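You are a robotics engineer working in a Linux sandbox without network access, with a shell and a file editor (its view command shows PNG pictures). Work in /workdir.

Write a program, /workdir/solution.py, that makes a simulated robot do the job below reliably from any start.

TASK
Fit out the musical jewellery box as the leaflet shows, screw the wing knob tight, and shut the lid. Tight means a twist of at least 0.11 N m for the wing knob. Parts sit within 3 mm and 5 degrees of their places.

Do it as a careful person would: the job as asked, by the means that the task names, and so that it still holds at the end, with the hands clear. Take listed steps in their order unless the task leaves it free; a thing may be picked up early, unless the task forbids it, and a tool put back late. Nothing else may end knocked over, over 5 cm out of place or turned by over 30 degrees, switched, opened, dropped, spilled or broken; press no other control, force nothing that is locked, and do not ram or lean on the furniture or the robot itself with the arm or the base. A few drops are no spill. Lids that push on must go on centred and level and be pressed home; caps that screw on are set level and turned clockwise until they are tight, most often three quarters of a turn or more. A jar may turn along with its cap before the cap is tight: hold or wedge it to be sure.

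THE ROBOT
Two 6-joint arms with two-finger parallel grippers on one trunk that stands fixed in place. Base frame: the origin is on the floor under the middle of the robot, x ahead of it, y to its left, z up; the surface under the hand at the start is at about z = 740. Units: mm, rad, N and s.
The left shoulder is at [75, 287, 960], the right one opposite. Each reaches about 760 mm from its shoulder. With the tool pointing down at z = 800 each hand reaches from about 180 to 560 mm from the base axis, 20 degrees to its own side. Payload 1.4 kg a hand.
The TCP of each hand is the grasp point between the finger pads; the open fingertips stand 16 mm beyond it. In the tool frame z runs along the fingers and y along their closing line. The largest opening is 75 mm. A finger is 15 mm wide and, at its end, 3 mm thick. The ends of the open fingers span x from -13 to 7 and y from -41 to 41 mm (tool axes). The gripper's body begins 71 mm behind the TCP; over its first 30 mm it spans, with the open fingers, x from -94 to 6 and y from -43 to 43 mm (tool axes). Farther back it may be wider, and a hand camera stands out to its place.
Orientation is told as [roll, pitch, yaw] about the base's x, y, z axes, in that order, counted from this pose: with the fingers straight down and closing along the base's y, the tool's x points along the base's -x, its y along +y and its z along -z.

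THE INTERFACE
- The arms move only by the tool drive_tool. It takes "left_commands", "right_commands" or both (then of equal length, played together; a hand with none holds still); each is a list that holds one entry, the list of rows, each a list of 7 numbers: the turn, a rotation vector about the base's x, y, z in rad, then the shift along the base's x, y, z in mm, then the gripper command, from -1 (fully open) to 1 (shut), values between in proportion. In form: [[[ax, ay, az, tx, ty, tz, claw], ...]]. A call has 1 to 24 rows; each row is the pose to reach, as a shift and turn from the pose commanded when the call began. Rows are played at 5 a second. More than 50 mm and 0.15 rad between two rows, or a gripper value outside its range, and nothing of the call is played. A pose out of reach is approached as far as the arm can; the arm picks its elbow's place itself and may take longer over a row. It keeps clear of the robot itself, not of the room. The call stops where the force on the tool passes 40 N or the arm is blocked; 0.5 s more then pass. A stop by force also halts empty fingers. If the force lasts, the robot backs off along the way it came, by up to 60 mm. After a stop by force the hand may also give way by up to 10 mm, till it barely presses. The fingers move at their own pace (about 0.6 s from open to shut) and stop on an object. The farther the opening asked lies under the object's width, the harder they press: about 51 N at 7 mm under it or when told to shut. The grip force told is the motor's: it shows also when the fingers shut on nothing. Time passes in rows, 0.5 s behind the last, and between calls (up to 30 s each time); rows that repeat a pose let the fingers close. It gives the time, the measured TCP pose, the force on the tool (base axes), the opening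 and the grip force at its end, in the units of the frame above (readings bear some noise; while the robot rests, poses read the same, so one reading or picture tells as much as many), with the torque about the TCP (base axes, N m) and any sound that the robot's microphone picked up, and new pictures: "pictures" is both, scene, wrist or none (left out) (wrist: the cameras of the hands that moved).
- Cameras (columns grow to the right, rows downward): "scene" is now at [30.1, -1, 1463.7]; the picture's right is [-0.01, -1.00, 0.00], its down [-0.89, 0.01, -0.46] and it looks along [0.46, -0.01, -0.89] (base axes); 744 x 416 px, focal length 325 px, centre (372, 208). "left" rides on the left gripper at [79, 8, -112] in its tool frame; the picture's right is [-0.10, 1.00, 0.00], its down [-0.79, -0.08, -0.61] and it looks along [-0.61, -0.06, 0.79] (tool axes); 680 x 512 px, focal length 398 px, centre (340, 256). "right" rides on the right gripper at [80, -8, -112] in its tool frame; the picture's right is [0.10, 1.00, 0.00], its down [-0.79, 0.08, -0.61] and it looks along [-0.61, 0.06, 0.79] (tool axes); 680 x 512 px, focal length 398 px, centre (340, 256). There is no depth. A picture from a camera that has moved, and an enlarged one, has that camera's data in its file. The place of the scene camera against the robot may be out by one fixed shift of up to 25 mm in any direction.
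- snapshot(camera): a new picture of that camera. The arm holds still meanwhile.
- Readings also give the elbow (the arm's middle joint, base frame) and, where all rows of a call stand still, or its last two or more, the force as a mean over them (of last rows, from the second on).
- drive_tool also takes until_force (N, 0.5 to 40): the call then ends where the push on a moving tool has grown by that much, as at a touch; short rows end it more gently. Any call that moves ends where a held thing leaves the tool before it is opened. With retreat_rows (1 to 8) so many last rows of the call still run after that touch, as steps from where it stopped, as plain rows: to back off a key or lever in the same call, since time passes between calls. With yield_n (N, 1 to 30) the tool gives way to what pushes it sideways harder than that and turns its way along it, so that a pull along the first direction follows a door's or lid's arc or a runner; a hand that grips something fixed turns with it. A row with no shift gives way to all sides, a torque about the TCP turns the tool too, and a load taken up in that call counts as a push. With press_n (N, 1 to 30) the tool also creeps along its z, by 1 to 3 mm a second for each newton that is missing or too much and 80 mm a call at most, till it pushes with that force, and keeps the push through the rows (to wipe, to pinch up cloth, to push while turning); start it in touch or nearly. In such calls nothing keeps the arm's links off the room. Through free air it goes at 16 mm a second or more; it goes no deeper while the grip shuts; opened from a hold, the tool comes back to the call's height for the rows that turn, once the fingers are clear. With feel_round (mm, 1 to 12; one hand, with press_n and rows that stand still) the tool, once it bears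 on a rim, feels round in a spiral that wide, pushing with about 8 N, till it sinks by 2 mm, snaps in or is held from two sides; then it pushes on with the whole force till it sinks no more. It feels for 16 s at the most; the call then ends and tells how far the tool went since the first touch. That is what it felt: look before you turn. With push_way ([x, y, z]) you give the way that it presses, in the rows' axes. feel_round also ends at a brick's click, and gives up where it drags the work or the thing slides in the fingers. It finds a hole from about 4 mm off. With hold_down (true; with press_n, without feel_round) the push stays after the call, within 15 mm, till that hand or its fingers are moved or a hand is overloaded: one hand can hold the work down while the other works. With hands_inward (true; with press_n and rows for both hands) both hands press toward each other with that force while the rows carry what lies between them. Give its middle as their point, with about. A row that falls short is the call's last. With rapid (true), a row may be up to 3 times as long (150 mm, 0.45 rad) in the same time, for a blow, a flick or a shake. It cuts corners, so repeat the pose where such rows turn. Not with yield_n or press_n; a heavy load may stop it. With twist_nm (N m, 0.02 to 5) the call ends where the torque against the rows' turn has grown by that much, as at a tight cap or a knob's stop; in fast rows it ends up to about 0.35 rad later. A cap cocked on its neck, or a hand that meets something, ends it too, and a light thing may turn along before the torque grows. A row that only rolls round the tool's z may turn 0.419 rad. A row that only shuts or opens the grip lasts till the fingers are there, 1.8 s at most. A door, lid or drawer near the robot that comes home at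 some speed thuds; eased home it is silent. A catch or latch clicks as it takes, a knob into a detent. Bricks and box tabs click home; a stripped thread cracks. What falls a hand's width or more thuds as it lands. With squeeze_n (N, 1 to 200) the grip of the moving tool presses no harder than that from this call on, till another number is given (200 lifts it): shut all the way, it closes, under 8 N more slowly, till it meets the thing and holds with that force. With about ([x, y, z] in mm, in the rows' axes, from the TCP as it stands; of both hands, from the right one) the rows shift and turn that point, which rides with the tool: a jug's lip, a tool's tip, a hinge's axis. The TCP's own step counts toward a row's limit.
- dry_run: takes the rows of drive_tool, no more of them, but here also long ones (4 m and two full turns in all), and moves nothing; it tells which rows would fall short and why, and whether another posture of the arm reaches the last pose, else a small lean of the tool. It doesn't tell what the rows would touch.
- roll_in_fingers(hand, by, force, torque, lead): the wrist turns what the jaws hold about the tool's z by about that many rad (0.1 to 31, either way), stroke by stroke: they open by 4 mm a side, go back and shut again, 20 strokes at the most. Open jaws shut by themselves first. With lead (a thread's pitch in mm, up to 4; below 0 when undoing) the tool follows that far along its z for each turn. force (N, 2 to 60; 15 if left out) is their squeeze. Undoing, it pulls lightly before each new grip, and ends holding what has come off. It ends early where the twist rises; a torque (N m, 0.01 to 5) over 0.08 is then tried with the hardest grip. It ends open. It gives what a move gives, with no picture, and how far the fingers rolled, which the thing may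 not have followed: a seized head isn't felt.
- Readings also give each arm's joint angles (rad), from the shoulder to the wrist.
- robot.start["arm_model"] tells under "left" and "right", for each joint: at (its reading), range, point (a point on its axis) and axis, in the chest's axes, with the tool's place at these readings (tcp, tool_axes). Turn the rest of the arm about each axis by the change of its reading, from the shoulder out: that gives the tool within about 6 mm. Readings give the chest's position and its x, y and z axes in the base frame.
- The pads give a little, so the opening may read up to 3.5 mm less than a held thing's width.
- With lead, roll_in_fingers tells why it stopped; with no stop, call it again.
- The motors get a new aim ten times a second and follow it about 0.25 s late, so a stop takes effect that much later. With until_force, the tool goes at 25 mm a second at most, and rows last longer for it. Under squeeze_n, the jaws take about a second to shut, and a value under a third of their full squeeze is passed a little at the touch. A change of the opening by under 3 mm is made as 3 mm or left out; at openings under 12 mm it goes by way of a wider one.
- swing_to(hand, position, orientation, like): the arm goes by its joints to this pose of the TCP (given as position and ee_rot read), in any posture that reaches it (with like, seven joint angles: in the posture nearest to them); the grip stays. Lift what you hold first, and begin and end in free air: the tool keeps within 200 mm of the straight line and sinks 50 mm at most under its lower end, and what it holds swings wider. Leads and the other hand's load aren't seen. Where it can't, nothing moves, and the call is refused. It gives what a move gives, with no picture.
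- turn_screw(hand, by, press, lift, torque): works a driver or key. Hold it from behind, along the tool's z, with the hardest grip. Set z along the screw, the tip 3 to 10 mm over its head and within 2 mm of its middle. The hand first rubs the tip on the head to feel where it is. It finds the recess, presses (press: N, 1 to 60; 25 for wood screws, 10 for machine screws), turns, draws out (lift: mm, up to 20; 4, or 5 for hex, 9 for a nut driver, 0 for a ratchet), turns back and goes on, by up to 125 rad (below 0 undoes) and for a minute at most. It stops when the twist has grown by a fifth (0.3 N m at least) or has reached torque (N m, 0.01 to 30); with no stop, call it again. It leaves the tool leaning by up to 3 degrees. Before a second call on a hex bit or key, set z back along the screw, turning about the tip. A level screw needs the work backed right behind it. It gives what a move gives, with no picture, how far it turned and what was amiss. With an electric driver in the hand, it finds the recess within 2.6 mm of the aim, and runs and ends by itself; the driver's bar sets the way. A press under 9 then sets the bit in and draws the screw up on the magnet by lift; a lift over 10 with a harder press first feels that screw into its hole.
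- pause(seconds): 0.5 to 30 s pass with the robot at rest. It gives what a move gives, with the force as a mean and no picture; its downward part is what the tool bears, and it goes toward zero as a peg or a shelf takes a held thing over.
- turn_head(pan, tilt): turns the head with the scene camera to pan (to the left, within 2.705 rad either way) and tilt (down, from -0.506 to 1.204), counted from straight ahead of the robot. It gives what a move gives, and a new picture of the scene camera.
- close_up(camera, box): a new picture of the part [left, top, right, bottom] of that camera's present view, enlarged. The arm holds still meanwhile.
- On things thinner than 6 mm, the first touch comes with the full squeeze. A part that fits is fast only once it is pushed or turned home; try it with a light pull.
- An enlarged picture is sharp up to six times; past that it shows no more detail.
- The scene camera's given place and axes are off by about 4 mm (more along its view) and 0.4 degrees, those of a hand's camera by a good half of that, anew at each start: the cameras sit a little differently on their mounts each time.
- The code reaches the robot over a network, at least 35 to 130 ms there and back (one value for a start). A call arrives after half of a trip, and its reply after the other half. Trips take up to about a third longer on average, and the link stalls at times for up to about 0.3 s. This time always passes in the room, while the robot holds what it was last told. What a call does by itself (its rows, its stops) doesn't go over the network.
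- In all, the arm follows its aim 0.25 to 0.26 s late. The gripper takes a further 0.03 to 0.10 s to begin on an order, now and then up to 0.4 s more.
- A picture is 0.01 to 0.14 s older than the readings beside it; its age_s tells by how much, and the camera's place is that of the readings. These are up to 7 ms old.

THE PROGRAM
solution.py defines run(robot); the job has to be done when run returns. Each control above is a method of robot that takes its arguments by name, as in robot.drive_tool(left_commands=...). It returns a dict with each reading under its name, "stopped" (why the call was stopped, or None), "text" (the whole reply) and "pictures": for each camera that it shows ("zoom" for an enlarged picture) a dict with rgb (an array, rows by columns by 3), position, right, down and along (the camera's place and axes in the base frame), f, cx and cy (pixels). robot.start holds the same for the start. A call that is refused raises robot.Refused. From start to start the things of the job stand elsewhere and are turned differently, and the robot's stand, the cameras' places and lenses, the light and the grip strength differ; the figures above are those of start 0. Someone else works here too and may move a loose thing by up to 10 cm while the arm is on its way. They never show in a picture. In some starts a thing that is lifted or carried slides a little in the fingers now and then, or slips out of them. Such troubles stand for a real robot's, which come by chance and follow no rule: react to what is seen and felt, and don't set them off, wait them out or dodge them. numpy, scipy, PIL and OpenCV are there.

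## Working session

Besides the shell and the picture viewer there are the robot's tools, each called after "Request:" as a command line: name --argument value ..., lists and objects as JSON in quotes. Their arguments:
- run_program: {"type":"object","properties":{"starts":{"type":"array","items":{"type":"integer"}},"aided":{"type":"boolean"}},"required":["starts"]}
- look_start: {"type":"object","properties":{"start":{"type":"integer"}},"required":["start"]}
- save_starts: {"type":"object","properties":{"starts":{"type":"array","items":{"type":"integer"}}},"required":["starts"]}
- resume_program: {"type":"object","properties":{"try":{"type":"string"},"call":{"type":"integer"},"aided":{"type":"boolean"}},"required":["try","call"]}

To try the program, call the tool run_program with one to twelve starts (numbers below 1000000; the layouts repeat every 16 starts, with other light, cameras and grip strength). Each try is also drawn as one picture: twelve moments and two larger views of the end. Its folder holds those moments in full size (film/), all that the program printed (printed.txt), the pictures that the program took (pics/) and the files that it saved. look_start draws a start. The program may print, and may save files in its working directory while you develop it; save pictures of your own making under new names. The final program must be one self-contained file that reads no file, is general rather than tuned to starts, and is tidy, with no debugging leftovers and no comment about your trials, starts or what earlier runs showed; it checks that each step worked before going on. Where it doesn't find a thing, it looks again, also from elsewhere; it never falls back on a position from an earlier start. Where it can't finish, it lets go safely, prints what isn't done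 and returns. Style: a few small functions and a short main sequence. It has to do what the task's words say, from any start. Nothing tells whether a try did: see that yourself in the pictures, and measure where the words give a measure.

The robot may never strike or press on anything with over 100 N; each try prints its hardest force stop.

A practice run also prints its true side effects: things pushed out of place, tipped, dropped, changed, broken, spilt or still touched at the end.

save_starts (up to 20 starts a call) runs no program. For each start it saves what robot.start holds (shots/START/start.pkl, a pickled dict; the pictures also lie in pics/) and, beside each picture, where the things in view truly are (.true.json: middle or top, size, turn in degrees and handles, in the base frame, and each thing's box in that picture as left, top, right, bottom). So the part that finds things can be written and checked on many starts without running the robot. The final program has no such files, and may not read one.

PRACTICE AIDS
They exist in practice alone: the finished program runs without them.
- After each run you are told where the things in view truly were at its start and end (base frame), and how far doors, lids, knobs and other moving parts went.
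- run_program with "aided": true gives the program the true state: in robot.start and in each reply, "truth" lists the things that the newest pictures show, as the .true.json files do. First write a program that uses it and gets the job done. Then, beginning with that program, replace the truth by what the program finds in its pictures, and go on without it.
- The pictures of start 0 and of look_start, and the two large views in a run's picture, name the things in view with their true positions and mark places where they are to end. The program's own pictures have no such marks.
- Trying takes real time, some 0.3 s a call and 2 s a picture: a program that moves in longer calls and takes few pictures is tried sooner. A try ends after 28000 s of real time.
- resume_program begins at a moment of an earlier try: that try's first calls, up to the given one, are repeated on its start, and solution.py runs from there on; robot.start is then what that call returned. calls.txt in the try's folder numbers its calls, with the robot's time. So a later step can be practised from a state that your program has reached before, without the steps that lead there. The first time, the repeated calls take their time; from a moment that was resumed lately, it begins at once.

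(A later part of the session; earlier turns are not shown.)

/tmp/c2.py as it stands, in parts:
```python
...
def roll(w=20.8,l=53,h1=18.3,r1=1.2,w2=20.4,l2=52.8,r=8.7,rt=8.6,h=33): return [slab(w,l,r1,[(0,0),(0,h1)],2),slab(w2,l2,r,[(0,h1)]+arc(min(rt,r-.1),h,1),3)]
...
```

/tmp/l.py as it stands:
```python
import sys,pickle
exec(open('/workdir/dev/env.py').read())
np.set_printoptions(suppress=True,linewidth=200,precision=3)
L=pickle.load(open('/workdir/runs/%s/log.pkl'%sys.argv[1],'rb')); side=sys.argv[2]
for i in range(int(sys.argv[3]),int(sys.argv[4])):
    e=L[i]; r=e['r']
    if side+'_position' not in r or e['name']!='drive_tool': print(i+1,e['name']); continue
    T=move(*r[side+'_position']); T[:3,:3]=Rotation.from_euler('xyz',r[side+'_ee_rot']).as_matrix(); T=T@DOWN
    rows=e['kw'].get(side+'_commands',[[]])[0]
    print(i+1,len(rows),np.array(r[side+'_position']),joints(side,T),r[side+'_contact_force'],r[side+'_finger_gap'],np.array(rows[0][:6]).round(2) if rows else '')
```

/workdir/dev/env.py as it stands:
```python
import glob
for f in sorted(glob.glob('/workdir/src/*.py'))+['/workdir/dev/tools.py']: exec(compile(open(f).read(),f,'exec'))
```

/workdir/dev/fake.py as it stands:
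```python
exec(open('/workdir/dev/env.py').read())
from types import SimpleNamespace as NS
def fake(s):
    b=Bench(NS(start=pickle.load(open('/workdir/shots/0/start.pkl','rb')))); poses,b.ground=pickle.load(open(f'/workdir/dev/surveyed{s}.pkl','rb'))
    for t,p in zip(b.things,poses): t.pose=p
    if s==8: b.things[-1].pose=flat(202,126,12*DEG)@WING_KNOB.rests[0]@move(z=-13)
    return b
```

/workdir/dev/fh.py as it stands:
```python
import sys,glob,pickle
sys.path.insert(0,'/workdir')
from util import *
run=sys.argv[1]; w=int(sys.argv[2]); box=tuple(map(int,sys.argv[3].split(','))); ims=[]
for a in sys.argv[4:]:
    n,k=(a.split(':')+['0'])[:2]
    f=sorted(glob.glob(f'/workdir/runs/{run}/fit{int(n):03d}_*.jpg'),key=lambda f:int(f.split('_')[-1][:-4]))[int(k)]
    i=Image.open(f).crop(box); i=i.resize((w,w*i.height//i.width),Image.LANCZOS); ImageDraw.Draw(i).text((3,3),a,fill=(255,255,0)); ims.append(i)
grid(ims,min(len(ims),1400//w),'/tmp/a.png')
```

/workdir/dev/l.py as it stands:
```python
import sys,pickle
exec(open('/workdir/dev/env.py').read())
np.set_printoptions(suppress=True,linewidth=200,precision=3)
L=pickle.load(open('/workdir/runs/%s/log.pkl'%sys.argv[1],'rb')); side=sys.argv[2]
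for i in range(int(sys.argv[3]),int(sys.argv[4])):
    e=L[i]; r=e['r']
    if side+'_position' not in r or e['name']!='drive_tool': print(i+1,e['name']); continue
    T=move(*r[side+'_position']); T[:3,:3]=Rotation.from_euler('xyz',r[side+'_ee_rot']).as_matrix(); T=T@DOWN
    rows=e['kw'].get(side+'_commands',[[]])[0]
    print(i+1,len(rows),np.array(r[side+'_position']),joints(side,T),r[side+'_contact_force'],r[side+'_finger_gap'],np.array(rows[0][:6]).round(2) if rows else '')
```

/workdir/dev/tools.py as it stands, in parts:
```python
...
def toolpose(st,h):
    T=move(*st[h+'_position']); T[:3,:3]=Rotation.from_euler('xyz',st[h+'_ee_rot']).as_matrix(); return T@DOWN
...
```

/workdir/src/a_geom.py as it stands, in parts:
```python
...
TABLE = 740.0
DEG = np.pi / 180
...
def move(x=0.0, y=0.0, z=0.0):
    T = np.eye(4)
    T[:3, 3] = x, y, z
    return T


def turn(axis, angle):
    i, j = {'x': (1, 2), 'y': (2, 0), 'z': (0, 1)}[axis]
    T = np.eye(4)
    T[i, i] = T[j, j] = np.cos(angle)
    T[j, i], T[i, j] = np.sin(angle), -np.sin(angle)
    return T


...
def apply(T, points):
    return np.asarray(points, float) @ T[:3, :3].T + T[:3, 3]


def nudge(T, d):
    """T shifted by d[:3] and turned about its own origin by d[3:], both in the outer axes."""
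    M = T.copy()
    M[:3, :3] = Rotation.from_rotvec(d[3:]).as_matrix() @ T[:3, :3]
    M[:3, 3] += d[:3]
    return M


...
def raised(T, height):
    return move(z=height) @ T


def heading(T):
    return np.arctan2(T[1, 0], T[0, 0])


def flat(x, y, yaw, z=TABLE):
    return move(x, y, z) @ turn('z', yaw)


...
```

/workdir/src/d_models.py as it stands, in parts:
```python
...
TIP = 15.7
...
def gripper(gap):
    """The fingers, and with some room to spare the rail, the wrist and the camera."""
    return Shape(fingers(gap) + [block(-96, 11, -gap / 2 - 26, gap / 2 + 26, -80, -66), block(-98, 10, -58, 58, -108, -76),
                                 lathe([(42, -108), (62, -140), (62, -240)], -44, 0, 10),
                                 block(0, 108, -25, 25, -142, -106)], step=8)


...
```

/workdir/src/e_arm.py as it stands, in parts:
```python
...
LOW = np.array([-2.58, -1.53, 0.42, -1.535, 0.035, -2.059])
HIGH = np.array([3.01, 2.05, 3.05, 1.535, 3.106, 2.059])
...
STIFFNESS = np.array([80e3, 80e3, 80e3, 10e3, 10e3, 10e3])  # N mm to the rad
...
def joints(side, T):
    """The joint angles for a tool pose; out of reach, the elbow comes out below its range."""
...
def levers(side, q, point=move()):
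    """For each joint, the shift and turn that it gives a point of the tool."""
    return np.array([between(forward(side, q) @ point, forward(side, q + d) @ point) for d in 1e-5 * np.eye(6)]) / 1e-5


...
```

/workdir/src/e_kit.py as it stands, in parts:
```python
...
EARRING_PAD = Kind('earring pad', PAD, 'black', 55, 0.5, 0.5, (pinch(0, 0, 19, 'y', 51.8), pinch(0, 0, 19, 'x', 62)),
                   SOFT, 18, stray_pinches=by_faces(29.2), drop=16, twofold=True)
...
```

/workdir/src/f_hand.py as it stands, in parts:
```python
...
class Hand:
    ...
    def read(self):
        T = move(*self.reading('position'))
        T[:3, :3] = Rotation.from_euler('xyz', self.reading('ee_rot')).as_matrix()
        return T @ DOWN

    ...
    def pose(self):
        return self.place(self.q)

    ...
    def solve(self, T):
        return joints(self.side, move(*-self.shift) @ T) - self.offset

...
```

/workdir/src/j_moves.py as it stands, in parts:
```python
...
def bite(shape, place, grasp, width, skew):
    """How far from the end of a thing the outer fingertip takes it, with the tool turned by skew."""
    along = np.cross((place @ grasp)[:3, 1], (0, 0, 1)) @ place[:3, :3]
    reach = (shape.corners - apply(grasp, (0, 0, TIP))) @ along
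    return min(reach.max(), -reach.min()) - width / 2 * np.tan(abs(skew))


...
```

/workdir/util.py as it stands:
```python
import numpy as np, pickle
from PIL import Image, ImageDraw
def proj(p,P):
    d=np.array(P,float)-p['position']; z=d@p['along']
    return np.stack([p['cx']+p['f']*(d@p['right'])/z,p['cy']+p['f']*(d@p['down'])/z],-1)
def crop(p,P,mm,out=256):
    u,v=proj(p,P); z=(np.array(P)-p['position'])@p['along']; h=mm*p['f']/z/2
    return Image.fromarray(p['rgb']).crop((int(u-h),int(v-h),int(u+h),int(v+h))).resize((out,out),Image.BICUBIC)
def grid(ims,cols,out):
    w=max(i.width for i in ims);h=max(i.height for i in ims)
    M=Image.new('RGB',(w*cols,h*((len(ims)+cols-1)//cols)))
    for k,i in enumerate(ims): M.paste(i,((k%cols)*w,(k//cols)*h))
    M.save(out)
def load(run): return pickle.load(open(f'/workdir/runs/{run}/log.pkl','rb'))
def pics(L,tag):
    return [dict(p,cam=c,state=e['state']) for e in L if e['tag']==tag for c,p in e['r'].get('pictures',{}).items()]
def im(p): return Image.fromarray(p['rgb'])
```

```bash
cd /workdir && for s in 1 10 11; do echo == $s; sed -n '/INJECT/,$p' runs/053_start$s/notes.txt | grep -vE "TRUTH lid|stray took|sight box|head anchor" | cut -c1-140 | head -24; done; python3 - <<'EOF'
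import cv2,glob,numpy as np
ims=[]
for s in (1,10,11):
    f=sorted(glob.glob(f'/workdir/runs/053_start{s}/stray*.jpg'))[0]; im=cv2.imread(f); ims.append(cv2.resize(im,(1700,int(im.shape[0]*1700/im.shape[1]))))
cv2.imwrite('/tmp/a.png',np.vstack(ims))
EOF
```

```text
== 1
36 66s INJECT lift short divider [305.   8. 795.]
38 68s TROUBLE the short divider has slipped out (injected)
57 112s rummage short divider box 0.40 [-82.4 153.2 22.5 -94.4 86.0 58.0]
57 112s way short divider inf None
57 112s way short divider inf None
57 112s way short divider inf None
57 112s TROUBLE no hand can take the short divider
72 176s rummage short divider box 0.40 [-83.2 152.9 22.5 -94.6 85.9 56.6]
72 176s way short divider inf None
72 176s way short divider 12.93 [('left', 42, 26, 34, 0), ('right', 0, 5.1, 21.1, 0)]
79 217s sight short divider 0.77 [-1.8 -0.4 0.3 0.0 -0.1 -2.0]
92 232s peck [6.1 -3.2 13.7 -1.0 -2.4 0.0] [-1.5 -0.6 0.5 -0.3 -0.4 0.1] 3.20 [0.04, -0.03, -0.03]
94 234s sight short divider 0.71 [6.0 3.4 -0.4 -0.0 -0.1 -1.6]
97 237s seize 0.00 26
97 237s TROUBLE the fingers missed the short divider
113 271s rummage short divider box 0.38 [-79.7 154.4 20.0 -83.1 -86.7 -59.3]
113 271s way short divider inf None
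113 271s way short divider 12.31 [('left', 23, 26, 58, 0), ('right', 0, 5.1, 21.1, 0)]
120 313s sight short divider 0.78 [-1.0 -0.6 2.7 0.0 -0.1 -0.9]
126 320s peck [4.7 -2.9 11.1 -0.8 -1.5 0.0] [-1.9 0.0 -1.5 0.1 0.2 -0.0] 4.90 [0.1, -0.07, -0.06]
128 322s sight short divider 0.78 [1.2 0.9 1.6 0.0 -0.0 0.1]
133 327s seize 0.00 26
133 327s TROUBLE the fingers missed the short divider
134 327s GAVE UP fit the short divider
== 10
41 84s INJECT carry cover [372.   7. 841.]
43 86s TROUBLE the cover has slipped out (injected)
58 118s rummage cover box 0.50 [40.7 59.9 7.1 1.8 -1.3 -1.5]
58 118s way cover inf None
58 118s way cover inf None
58 118s way cover inf None
58 118s TROUBLE no hand can take the cover
73 172s rummage cover box 0.55 [40.8 59.8 7.6 -1.2 -1.5 -0.7]
73 172s way cover inf None
73 172s way cover inf None
73 172s way cover inf None
73 172s TROUBLE no hand can take the cover
88 225s rummage cover box 0.54 [40.8 59.7 7.8 -1.7 -1.7 -0.6]
88 225s way cover inf None
88 225s way cover inf None
88 225s way cover inf None
88 225s TROUBLE no hand can take the cover
89 225s GAVE UP fit the cover
== 11
42 71s INJECT carry pillow [ 521. -124.  816.]
44 73s TROUBLE the pillow has slipped out (injected)
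57 95s rummage pillow box 0.26 [-20.7 -13.8 36.9 57.5 96.1 -114.5]
67 126s survey ['pillow']
71 143s learn left 0.74 [-0.8 -0.8 0.2 0.1 0.1 -0.1]
77 158s learn right 0.67 [2.6 0.6 1.0 -0.0 -0.1 -0.2]
87 179s rummage pillow box 0.36 [-23.7 -9.6 35.7 -13.4 117.3 -111.8]
87 179s way pillow 12.47 [('right', 42, 49, 75, 0), ('right', 50, 49, 65, 0)]
93 218s sight pillow 0.45 [0.6 0.7 -0.1 -0.1 0.0 0.5]
106 232s TROUBLE the fingers do not get down to the pillow
108 235s way pillow 13.54 [('right', 52, 49, 75, 0), ('right', 40, 49, 65, 0)]
115 255s sight pillow 0.33 [-1.5 0.7 -3.0 -0.0 -0.0 2.0]
115 255s TROUBLE the pillow is not where it was
127 278s rummage pillow box 0.27 [-20.8 -13.9 37.6 56.5 96.8 -115.0]
137 309s survey ['pillow']
141 325s learn left 0.74 [-0.0 0.1 -0.3 0.0 -0.0 -0.0]
147 340s learn right 0.66 [0.0 2.2 1.1 0.1 -0.0 0.0]
157 360s rummage pillow box 0.38 [-24.9 -12.5 38.8 42.8 98.2 -110.6]
157 360s way pillow inf None
157 360s way pillow 12.64 [('right', 47, 49, 62, 0), ('right', 50, 49, 65, 0)]
163 399s sight pillow 0.33 [-10.7 10.1 2.4 0.2 0.2 4.8]
163 399s TROUBLE the pillow is not where it was
164 399s GAVE UP fit the pillow
```

View /tmp/a.png

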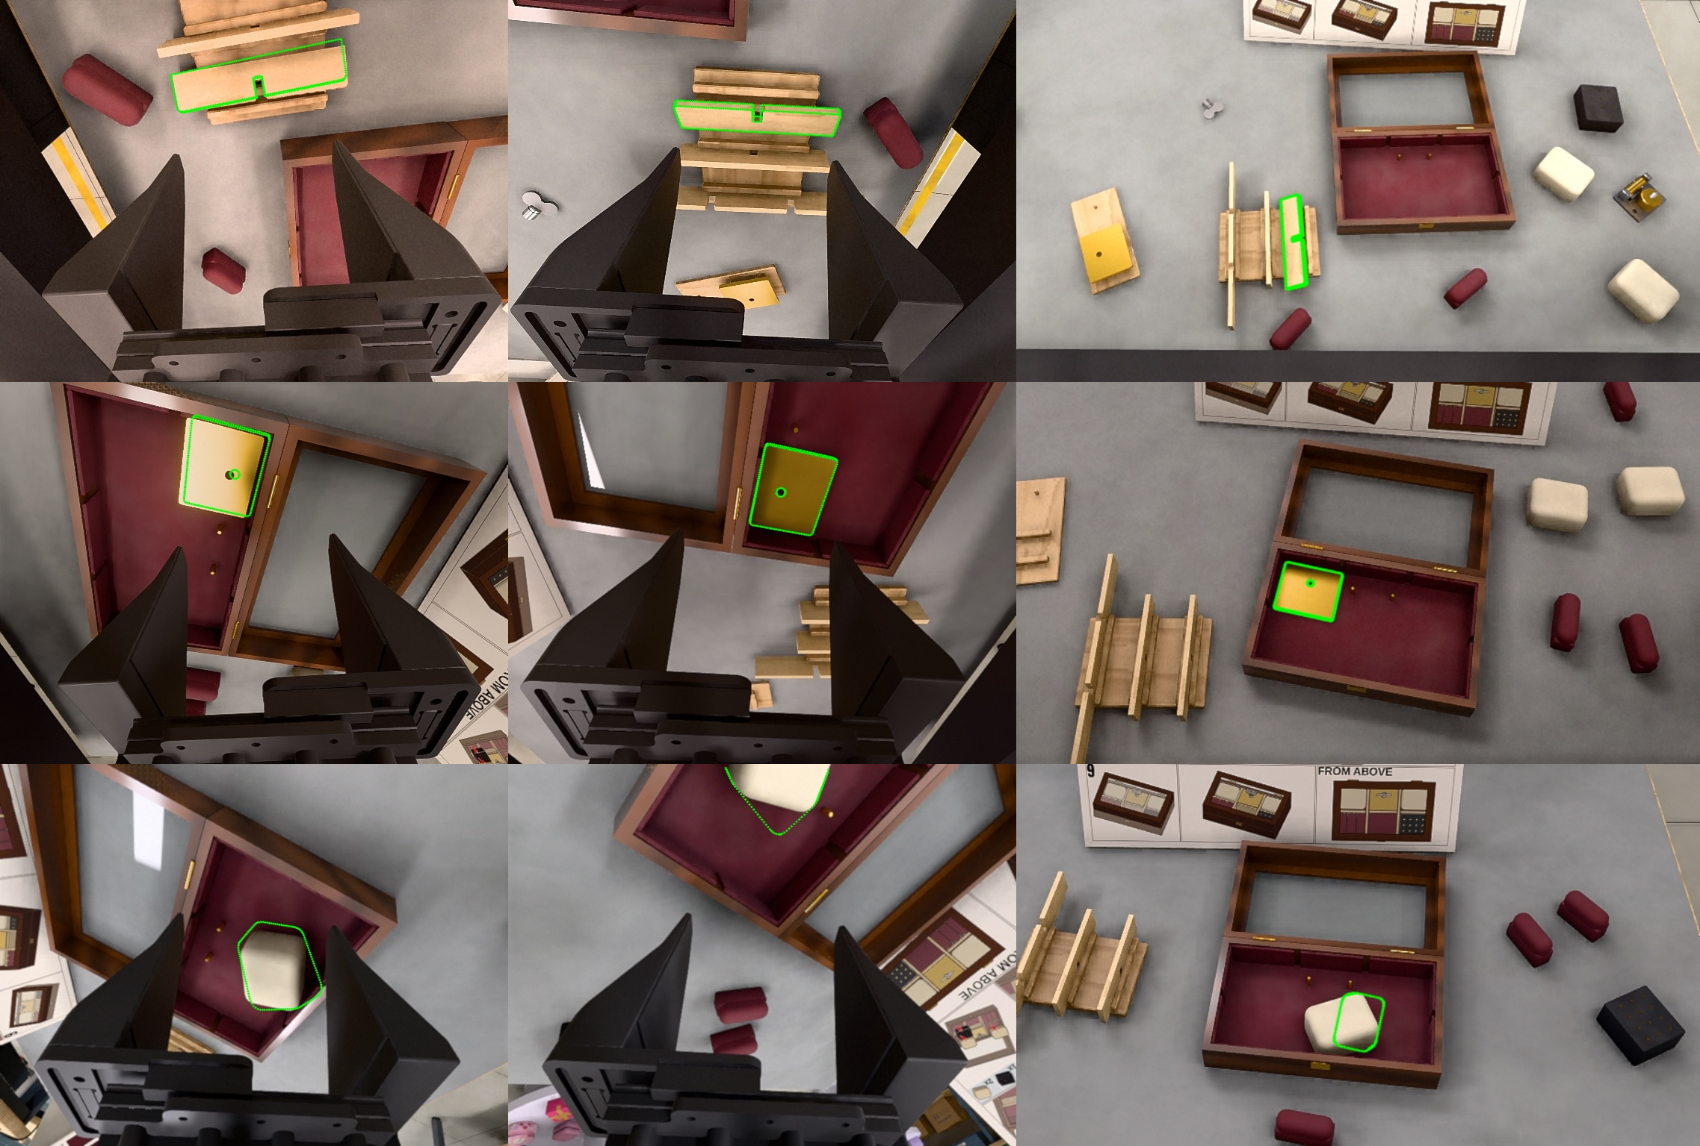

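```bash
cd /workdir && python3 dev/fh.py 053_start1 400 140,0,560,330 77 79 94 120 128 2>&1 | tail -2; python3 - <<'EOF'
import pickle,numpy as np
L=pickle.load(open('/workdir/runs/053_start1/log.pkl','rb'))
for k in (78,93,97,119,127,133):
    t=L[k]['r'].get('truth',[]); t=t['things'] if isinstance(t,dict) else t
    print(k,[{a:x.get(a) for a in ('centre','yaw','tilt')} for x in t if x['name']=='short divider'])
for k in range(79,97):
    r=L[k]['r']; print(k,r.get('left_position'),r.get('left_finger_gap'),r.get('left_contact_force'))
EOF
```

```text
78 [{'centre': [311.0, 50.0, 761.0], 'yaw': 4.0, 'tilt': 0}, {'centre': [311.0, 19.0, 756.0], 'yaw': 4.0, 'tilt': 118}]
93 [{'centre': [311.0, 51.0, 761.0], 'yaw': 4.0, 'tilt': 9}, {'centre': [316.0, 21.0, 756.0], 'yaw': 2.0, 'tilt': 112}]
97 [{'centre': [311.0, 51.0, 761.0], 'yaw': 4.0, 'tilt': 9}, {'centre': [316.0, 20.0, 756.0], 'yaw': 0.0, 'tilt': 111}]
119 [{'centre': [311.0, 51.0, 761.0], 'yaw': 4.0, 'tilt': 9}, {'centre': [316.0, 20.0, 756.0], 'yaw': 0.0, 'tilt': 111}]
127 [{'centre': [311.0, 51.0, 761.0], 'yaw': 4.0, 'tilt': 8}, {'centre': [316.0, 20.0, 756.0], 'yaw': 0.0, 'tilt': 111}]
133 [{'centre': [311.0, 51.0, 761.0], 'yaw': 4.0, 'tilt': 9}, {'centre': [358.0, 75.0, 750.0], 'yaw': -176.0, 'tilt': 90}]
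79 [379.9, 18.3, 774.2] 33.7 [1.4, 0.4, -0.3]
80 [377.5, 15.4, 773.1] 33.7 [-3.3, 0.9, -0.3]
81 [379.6, 19.3, 770.8] 33.7 [2.7, -0.6, -0.4]
82 [377.2, 15.6, 769.7] 33.7 [-0.7, -0.1, 0.4]
83 [380.3, 16.4, 770.0] 33.7 [3.5, -1.2, 0.6]
84 [379.2, 17.6, 770.1] 33.7 [-4.5, 1.6, 0.5]
85 [381.6, 16.5, 770.5] 33.7 [-0.9, 0.3, 0.0]
86 [380.4, 17.6, 771.1] 33.7 [-2.1, 0.2, 1.0]
87 [381.4, 16.6, 771.9] 33.7 [-0.4, -0.4, -0.6]
88 [380.4, 17.8, 772.3] 33.7 [-1.9, 1.2, -1.1]
89 [379.9, 16.5, 772.5] 33.7 [-2.5, 0.9, -0.2]
90 [380.1, 16.3, 772.8] 33.7 [0.5, -0.7, -0.3]
91 [373.1, 18.7, 758.9] 33.7 [0.2, 0.0, 3.2]
92 [375.9, 17.4, 765.5] 33.7 [3.7, -1.4, -1.6]
93 None None None
94 [381.0, 21.1, 765.9] 33.7 [-6.8, 1.2, 1.4]
95 [381.9, 20.7, 767.8] 33.7 [3.3, -0.4, -0.4]
96 [381.1, 20.4, 767.2] 0.0 [3.7, -1.8, -0.3]
```

View /tmp/a.png

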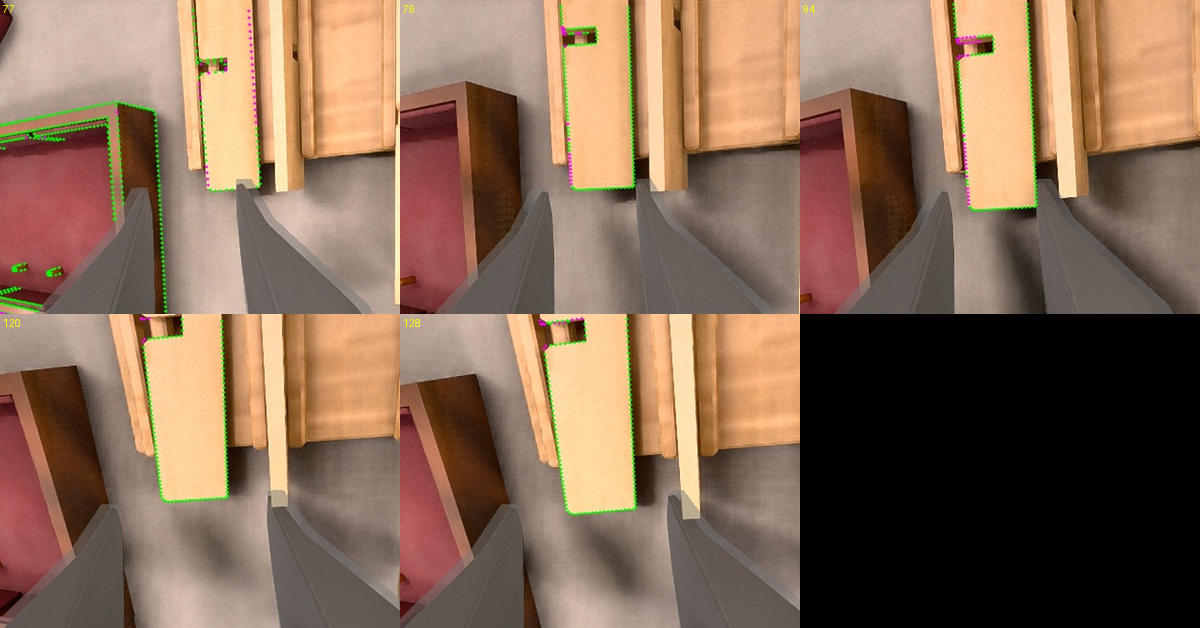

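```bash
cd /workdir && cat > /tmp/t.py <<'EOF'
exec(open('/workdir/dev/fake.py').read())
b=fake(4); th=[t for t in b.things if t.kind is EARRING_PAD][0]; print(th.pose[:3,3],heading(th.pose)/DEG)
h=b.hands[1]; P=flat(779,-351,-32*DEG)
res=[]
for (Tp,w),shift,lean,flip,skew,zz in product(th.kind.pinches,(-24,-18,-15,-12,-6,0,6,12,15,18,24),range(-70,71,5),(0,np.pi),(0,.15,.3,.4,.5,.6,-.15,-.3,-.4,-.5,-.6),(0,3)):
    lean=lean*DEG
    g=raised(Tp,zz)@move(shift,0,-6*abs(np.sin(lean)))@turn('y',lean)@turn('z',flip)@move(z=-TIP)
    T=nudge(P@g@move(z=TIP),np.array([0,0,0,0,0,skew]))@move(z=-TIP)
    low=apply(T,gripper(75).corners)[:,2].min()-TABLE
    if low<-3 or h.solve(T)[2]<0.3: continue
    dep=bite(th.kind.shape,P,g,w,skew)
    if dep<3: continue
    m=[max([d for d in range(-20,40) if (q:=h.solve(move(d)@T))[2]>lim and min((q-LOW).min(),(HIGH-q).min())>0.04],default=-99) for lim in (0.65,0.5)]
    res.append((m[0],m[1],w,shift,round(lean/DEG),round(flip),skew,zz,round(dep,1),round(low,1)))
for r in sorted(res,reverse=True)[:14]: print(r)
print()
for r in sorted([r for r in res if r[8]>9 and r[9]>0.5],reverse=True)[:8]: print(r)
EOF
python3 /tmp/t.py; grep -h -E "way earring|sight earring|seize" runs/053_start20/notes.txt | head -6; python3 dev/l.py 053_start20 right 26 42 | cut -c1-170
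```

```text
[ 776.85 -354.39  738.21] 147.86384908984485
(1, 7, 51.8, 18, -55, 0, 0.3, 3, np.float64(5.0), np.float64(8.3))
(1, 7, 51.8, 18, -55, 0, 0.3, 0, np.float64(5.0), np.float64(5.3))
(1, 7, 51.8, 15, -55, 0, 0.4, 3, np.float64(5.0), np.float64(8.3))
(1, 7, 51.8, 15, -55, 0, 0.4, 0, np.float64(5.0), np.float64(5.3))
(-1, 5, 51.8, 12, -55, 0, 0.5, 3, np.float64(4.9), np.float64(8.3))
(-1, 5, 51.8, 12, -55, 0, 0.5, 0, np.float64(4.9), np.float64(5.3))
(-2, 5, 51.8, 24, -55, 0, 0.15, 3, np.float64(3.1), np.float64(8.3))
(-2, 5, 51.8, 24, -55, 0, 0.15, 0, np.float64(3.1), np.float64(5.3))
(-2, 5, 51.8, 15, -55, 0, 0.3, 3, np.float64(8.0), np.float64(8.3))
(-2, 5, 51.8, 15, -55, 0, 0.3, 0, np.float64(8.0), np.float64(5.3))
(-2, 5, 51.8, 12, -55, 0, 0.4, 3, np.float64(8.0), np.float64(8.3))
(-2, 5, 51.8, 12, -55, 0, 0.4, 0, np.float64(8.0), np.float64(5.3))
(-4, 2, 51.8, 12, -55, 0, 0.3, 3, np.float64(11.0), np.float64(8.3))
(-4, 2, 51.8, 12, -55, 0, 0.3, 0, np.float64(11.0), np.float64(5.3))

(-4, 2, 51.8, 12, -55, 0, 0.3, 3, np.float64(11.0), np.float64(8.3))
(-4, 2, 51.8, 12, -55, 0, 0.3, 0, np.float64(11.0), np.float64(5.3))
(-6, 0, 51.8, 6, -55, 0, 0.5, 3, np.float64(10.9), np.float64(8.3))
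(-6, 0, 51.8, 6, -55, 0, 0.5, 0, np.float64(10.9), np.float64(5.3))
(-7, 0, 51.8, 18, -55, 0, 0.15, 3, np.float64(9.1), np.float64(8.3))
(-7, 0, 51.8, 18, -55, 0, 0.15, 0, np.float64(9.1), np.float64(5.3))
(-7, -1, 51.8, 6, -55, 0, 0.4, 3, np.float64(14.0), np.float64(8.3))
(-7, -1, 51.8, 6, -55, 0, 0.4, 0, np.float64(14.0), np.float64(5.3))
24 48s way earring pad inf None
24 48s way earring pad inf None
24 48s way earring pad 20.38 [('right', 55, 51.8, 75, 0), ('right', 55, 51.8, 67.8, 0)]
28 76s sight earring pad 0.52 [1.6 0.9 3.3 -0.7 0.5 -0.1]
30 78s sight earring pad 0.40 [-1.4 0.8 2.4 0.1 -0.3 0.4]
39 90s seize 38.20 51.80
27 4 [ 754.  -340.1  831.3] [-0.026  1.253  0.731  0.171  1.748  0.174] [0.3, -0.3, 1.7] 74.9 [ -0.01   0.04   0.03  -6.6    6.45 -17.85]
28 snapshot
29 6 [ 756.6 -341.   794.3] [-0.023  1.342  0.699  0.117  1.764  0.17 ] [-8.6, -0.1, 2.0] 74.9 [-0.02 -0.03 -0.    6.52 -0.79 11.11]
30 snapshot
31 4 [ 751.3 -340.4  775. ] [-0.023  1.351  0.749  0.069  1.761  0.167] [1.9, -0.1, 0.2] 74.9 [  0.01   0.03   0.02  -7.98   3.77 -12.64]
32 2 [ 750.1 -338.7  771.7] [-0.022  1.35   0.765  0.056  1.756  0.167] [3.1, 0.9, -0.9] 74.9 [ 0.02 -0.05  0.02  9.27 11.14 16.93]
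33 2 [ 751.6 -338.1  774. ] [-0.021  1.35   0.761  0.053  1.759  0.169] [-6.8, -0.1, 1.4] 74.9 [ 0.   -0.09  0.01 14.85  6.54 37.52]
34 2 [ 754.6 -337.7  778.8] [-0.021  1.35   0.75   0.051  1.756  0.166] [-5.1, 0.4, 0.5] 74.9 [-0.01 -0.06  0.03 10.89 -2.95 12.15]
35 1 [ 757.  -337.1  783.9] [-0.019  1.349  0.736  0.057  1.757  0.168] [-7.7, -0.5, 1.2] 74.9 [-0.   -0.01  0.    3.    0.4   4.8 ]
36 1 [ 760.1 -337.1  790. ] [-0.02   1.35   0.719  0.063  1.756  0.167] [-3.5, 0.1, 0.8] 46.4 [0. 0. 0. 0. 0. 0.]
37 1 [ 760.2 -337.2  790.3] [-0.019  1.348  0.722  0.059  1.757  0.168] [-2.0, -0.3, 2.7] 38.9 [0. 0. 0. 0. 0. 0.]
38 1 [ 760.1 -337.2  790.1] [-0.02   1.347  0.725  0.057  1.755  0.167] [-8.3, -0.2, 2.1] 38.2 [0. 0. 0. 0. 0. 0.]
39 1 [ 760.1 -337.2  790.1] [-0.02   1.347  0.725  0.057  1.755  0.167] [-7.5, -0.1, 2.0] 38.2 [0. 0. 0. 0. 0. 0.]
40 5 [ 760.1 -337.9  794. ] [-0.02   1.345  0.709  0.08   1.758  0.168] [5.0, 0.4, -2.6] 38.2 [ 0.   -0.02  0.    4.79  0.51 20.29]
41 7 [ 752.3 -337.4  835.2] [-0.02   1.26   0.686  0.23   1.757  0.167] [-0.7, -0.4, -2.3] 38.2 [-0.   -0.    0.01  2.01 -0.89  6.92]
42 snapshot
```

```bash
cd /workdir && cat dev/aims.py | head -20; cat > /tmp/t.py <<'EOF'
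exec(open('/workdir/dev/env.py').read())
np.set_printoptions(precision=3)
L=pickle.load(open('/workdir/runs/053_start20/log.pkl','rb'))
aim=None
for k,l in enumerate(L[:48]):
    r=l['r']
    if aim is None and 'right_position' in r: aim=toolpose(r,'right')
    if l['name']=='drive_tool' and 'right_commands' in l['kw']:
        rows=l['kw']['right_commands'][0]; A=[nudge(aim,np.roll(x[:6],3)) for x in rows]; aim=A[-1]
        if k>=25: print(k+1,len(rows),'aim',joints('right',aim),'min elbow %.2f'%min(joints('right',a)[2] for a in A),'read',joints('right',toolpose(r,'right')),[x for x in r if x not in L[13]['r']])
EOF
python3 /tmp/t.py
```

```text
"""aims(run) -> per side list of (call, aim path in joints, q before, q after, gap, note)"""
import sys,pickle,glob
exec(open('/workdir/dev/env.py').read())
def aims(run):
    L=pickle.load(open(run+'/log.pkl','rb')); out={}
    for side in SIDE:
        aim=None; prev=None; rec=[]
        for i,e in enumerate(L):
            r=e['r']
            if side+'_position' not in r: continue
            now=toolpose(r,side); rows=e['kw'].get(side+'_commands',[None])[0]
            if rows and e['name']=='drive_tool' and prev is not None:
                d=[np.roll(np.array(x[:6]),3) for x in rows]
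                if aim is None and len(rows)==2 and norm(d[0]-d[1])>3 and norm(d[1][:3])<15 and L[i+1]['name']=='drive_tool':
                    aim=nudge(prev,-d[1])
                if aim is not None:
                    path=[aim]+[nudge(aim,x) for x in d]; aim=path[-1]
                    rec.append((i+1,np.array([joints(side,T) for T in path]),joints(side,prev),joints(side,now),r[side+'_finger_gap'],bool(r['stopped']),np.array(r[side+'_contact_force']),np.array(r[side+'_torque'])))
                    if r['stopped'] or any('out of reach' in k for k in r): aim=now
            if e['name']=='swing_to' and e['kw']['hand']==side: aim=prev
26 16 aim [-0.032  1.258  0.679  0.204  1.76   0.185] min elbow 0.68 read [-0.032  1.233  0.7    0.219  1.748  0.175] ["right joints allow a turn about the tool's z of"]
27 4 aim [-0.022  1.283  0.74   0.149  1.748  0.169] min elbow 0.73 read [-0.026  1.253  0.731  0.171  1.748  0.174] ["right joints allow a turn about the tool's z of"]
29 6 aim [-0.017  1.377  0.662  0.109  1.774  0.162] min elbow 0.66 read [-0.023  1.342  0.699  0.117  1.764  0.17 ] ["right joints allow a turn about the tool's z of"]
31 4 aim [-0.019  1.371  0.741  0.062  1.744  0.156] min elbow 0.72 read [-0.023  1.351  0.749  0.069  1.761  0.167] ["right joints allow a turn about the tool's z of"]
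32 2 aim [-0.023  1.351  0.749  0.069  1.761  0.168] min elbow 0.75 read [-0.022  1.35   0.765  0.056  1.756  0.167] ["right joints allow a turn about the tool's z of"]
33 2 aim [-0.022  1.35   0.765  0.056  1.756  0.167] min elbow 0.77 read [-0.021  1.35   0.761  0.053  1.759  0.169] ["right joints allow a turn about the tool's z of"]
34 2 aim [-0.021  1.35   0.761  0.053  1.759  0.169] min elbow 0.76 read [-0.021  1.35   0.75   0.051  1.756  0.166] ["right joints allow a turn about the tool's z of"]
35 1 aim [-0.02   1.35   0.75   0.051  1.756  0.166] min elbow 0.75 read [-0.019  1.349  0.736  0.057  1.757  0.168] ["right joints allow a turn about the tool's z of"]
36 1 aim [-0.02   1.35   0.75   0.051  1.756  0.166] min elbow 0.75 read [-0.02   1.35   0.719  0.063  1.756  0.167] ["right joints allow a turn about the tool's z of"]
37 1 aim [-0.02   1.35   0.75   0.051  1.756  0.166] min elbow 0.75 read [-0.019  1.348  0.722  0.059  1.757  0.168] ["right joints allow a turn about the tool's z of"]
38 1 aim [-0.02   1.35   0.75   0.051  1.756  0.166] min elbow 0.75 read [-0.02   1.347  0.725  0.057  1.755  0.167] ["right joints allow a turn about the tool's z of"]
39 1 aim [-0.02   1.35   0.75   0.051  1.756  0.166] min elbow 0.75 read [-0.02   1.347  0.725  0.057  1.755  0.167] ["right joints allow a turn about the tool's z of"]
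40 5 aim [-0.02   1.308  0.722  0.093  1.755  0.167] min elbow 0.72 read [-0.02   1.345  0.709  0.08   1.758  0.168] ["right joints allow a turn about the tool's z of"]
41 7 aim [-0.022  1.229  0.652  0.256  1.752  0.162] min elbow 0.65 read [-0.02   1.26   0.686  0.23   1.757  0.167] ["right joints allow a turn about the tool's z of"]
43 24 aim [ 0.319  0.293  2.296 -0.317  1.08  -0.39 ] min elbow 0.74 read [ 0.306  0.315  2.281 -0.289  1.096 -0.377] ["right joints allow a turn about the tool's z of"]
44 5 aim [ 0.359  0.178  2.489 -0.382  1.    -0.456] min elbow 2.35 read [ 0.35   0.19   2.477 -0.354  1.017 -0.445] ["right joints allow a turn about the tool's z of"]
46 9 aim [ 0.304  0.408  2.621 -0.794  0.938 -0.401] min elbow 2.51 read [ 0.31   0.387  2.612 -0.766  0.953 -0.41 ] ["right joints allow a turn about the tool's z of"]
47 2 aim [ 0.311  0.387  2.612 -0.766  0.953 -0.409] min elbow 2.59 read [ 0.314  0.405  2.61  -0.779  0.951 -0.411] ["right joints allow a turn about the tool's z of"]
48 2 aim [ 0.314  0.405  2.61  -0.779  0.951 -0.41 ] min elbow 2.59 read [ 0.316  0.408  2.611 -0.788  0.953 -0.409] ["right joints allow a turn about the tool's z of"]
```

```bash
cd /workdir && cat > /tmp/t.py <<'EOF'
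exec(open('/workdir/dev/env.py').read())
np.set_printoptions(precision=3)
L=pickle.load(open('/workdir/runs/053_start20/log.pkl','rb'))
aim=None
for k,l in enumerate(L[:52]):
    r=l['r']
    if aim is None and 'right_position' in r: aim=toolpose(r,'right')
    if l['name']=='drive_tool' and 'right_commands' in l['kw']:
        rows=l['kw']['right_commands'][0]; A=[nudge(aim,np.roll(x[:6],3)) for x in rows]; aim=A[-1]
        q=joints('right',toolpose(r,'right')); J=levers('right',q)
        tau=J@np.r_[r['right_contact_force'],1000*np.array(r['right_torque'])]
        if k>=25: print(k+1,len(rows),'aim-q',joints('right',aim)-q,'tau/K',-tau/STIFFNESS,np.array(r['right_joint angles'])[[1,3]],q[1:3],r['time'])
EOF
python3 /tmp/t.py
```

```text
26 16 aim-q [-0.     0.025 -0.021 -0.016  0.011  0.01 ] tau/K [ 0.003 -0.014 -0.024 -0.166 -0.013  0.011] [1.232 0.698] [1.233 0.7  ] 74.1
27 4 aim-q [ 0.004  0.03   0.01  -0.021  0.    -0.005] tau/K [ 0.003  0.014  0.009  0.029 -0.008  0.002] [1.253 0.73 ] [1.253 0.731] 75.5
29 6 aim-q [ 0.006  0.035 -0.037 -0.007  0.01  -0.008] tau/K [ 0.005 -0.002 -0.014 -0.116 -0.022  0.012] [1.342 0.696] [1.342 0.699] 78.2
31 4 aim-q [ 0.004  0.019 -0.008 -0.007 -0.017 -0.012] tau/K [ 0.001  0.005  0.006  0.029 -0.    -0.007] [1.353 0.747] [1.351 0.749] 80.6
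32 2 aim-q [-0.001  0.002 -0.016  0.013  0.005  0.   ] tau/K [-0.01  -0.     0.005  0.036  0.026 -0.005] [1.351 0.761] [1.35  0.765] 81.9
33 2 aim-q [-0.001  0.     0.004  0.003 -0.003 -0.001] tau/K [ 0.004 -0.004 -0.013 -0.088 -0.019  0.008] [1.349 0.759] [1.35  0.761] 82.9
34 2 aim-q [ 0.    -0.     0.011  0.002  0.003  0.003] tau/K [-0.001 -0.006 -0.012 -0.068 -0.005  0.003] [1.351 0.749] [1.35 0.75] 84.0
35 1 aim-q [-0.001  0.     0.014 -0.006 -0.001 -0.002] tau/K [ 0.008 -0.006 -0.016 -0.103 -0.029  0.009] [1.347 0.74 ] [1.349 0.736] 84.9
36 1 aim-q [-0.001 -0.     0.032 -0.012 -0.    -0.001] tau/K [ 0.001 -0.001 -0.006 -0.049 -0.006  0.002] [1.349 0.723] [1.35  0.719] 87.3
37 1 aim-q [-0.001  0.001  0.028 -0.008 -0.001 -0.002] tau/K [ 0.003  0.019  0.009  0.02  -0.012  0.002] [1.347 0.724] [1.348 0.722] 88.3
38 1 aim-q [-0.001  0.002  0.026 -0.006  0.001 -0.   ] tau/K [ 0.005  0.001 -0.012 -0.09  -0.025  0.01 ] [1.347 0.724] [1.347 0.725] 89.1
39 1 aim-q [-0.001  0.002  0.026 -0.006  0.001 -0.   ] tau/K [ 0.004  0.002 -0.01  -0.082 -0.021  0.007] [1.347 0.724] [1.347 0.725] 89.9
40 5 aim-q [ 0.001 -0.037  0.013  0.013 -0.003 -0.001] tau/K [-0.006 -0.012  0.001  0.038  0.021 -0.008] [1.346 0.709] [1.345 0.709] 91.6
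41 7 aim-q [-0.002 -0.031 -0.034  0.026 -0.004 -0.005] tau/K [ 0.004 -0.02  -0.013 -0.044 -0.007 -0.   ] [1.262 0.682] [1.26  0.686] 93.6
43 24 aim-q [ 0.013 -0.022  0.014 -0.028 -0.016 -0.014] tau/K [ 0.003 -0.005  0.006  0.023 -0.024  0.001] [0.316 2.279] [0.315 2.281] 102.2
44 5 aim-q [ 0.009 -0.012  0.011 -0.028 -0.017 -0.011] tau/K [ 0.005 -0.002  0.009  0.028 -0.033 -0.   ] [0.19  2.478] [0.19  2.477] 103.8
46 9 aim-q [-0.007  0.021  0.009 -0.028 -0.015  0.009] tau/K [-0.003  0.011  0.008  0.039  0.019 -0.004] [0.387 2.611] [0.387 2.612] 107.6
47 2 aim-q [-0.003 -0.018  0.002  0.013  0.003  0.001] tau/K [ 0.003 -0.011 -0.006 -0.033 -0.028  0.006] [0.405 2.611] [0.405 2.61 ] 108.7
48 2 aim-q [-0.002 -0.003 -0.001  0.009 -0.002 -0.001] tau/K [ 0.001 -0.     0.002  0.007 -0.009  0.003] [0.408 2.611] [0.408 2.611] 109.7
49 2 aim-q [-0.    -0.004  0.001  0.005  0.001  0.001] tau/K [ 0.003 -0.002 -0.002 -0.008 -0.011  0.005] [0.412 2.609] [0.412 2.61 ] 110.8
50 2 aim-q [ 0.001 -0.005  0.001  0.008  0.    -0.   ] tau/K [ 0.002 -0.001  0.     0.    -0.009  0.006] [0.417 2.609] [0.417 2.609] 111.8
51 2 aim-q [ 0.001 -0.01  -0.001  0.013  0.001  0.   ] tau/K [ 0.005  0.002  0.005  0.015 -0.017  0.006] [0.426 2.609] [0.428 2.61 ] 112.8
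52 2 aim-q [-0.001 -0.005  0.002  0.006 -0.002 -0.001] tau/K [-0.005 -0.004 -0.002 -0.009  0.011  0.003] [0.433 2.608] [0.433 2.608] 113.9
```

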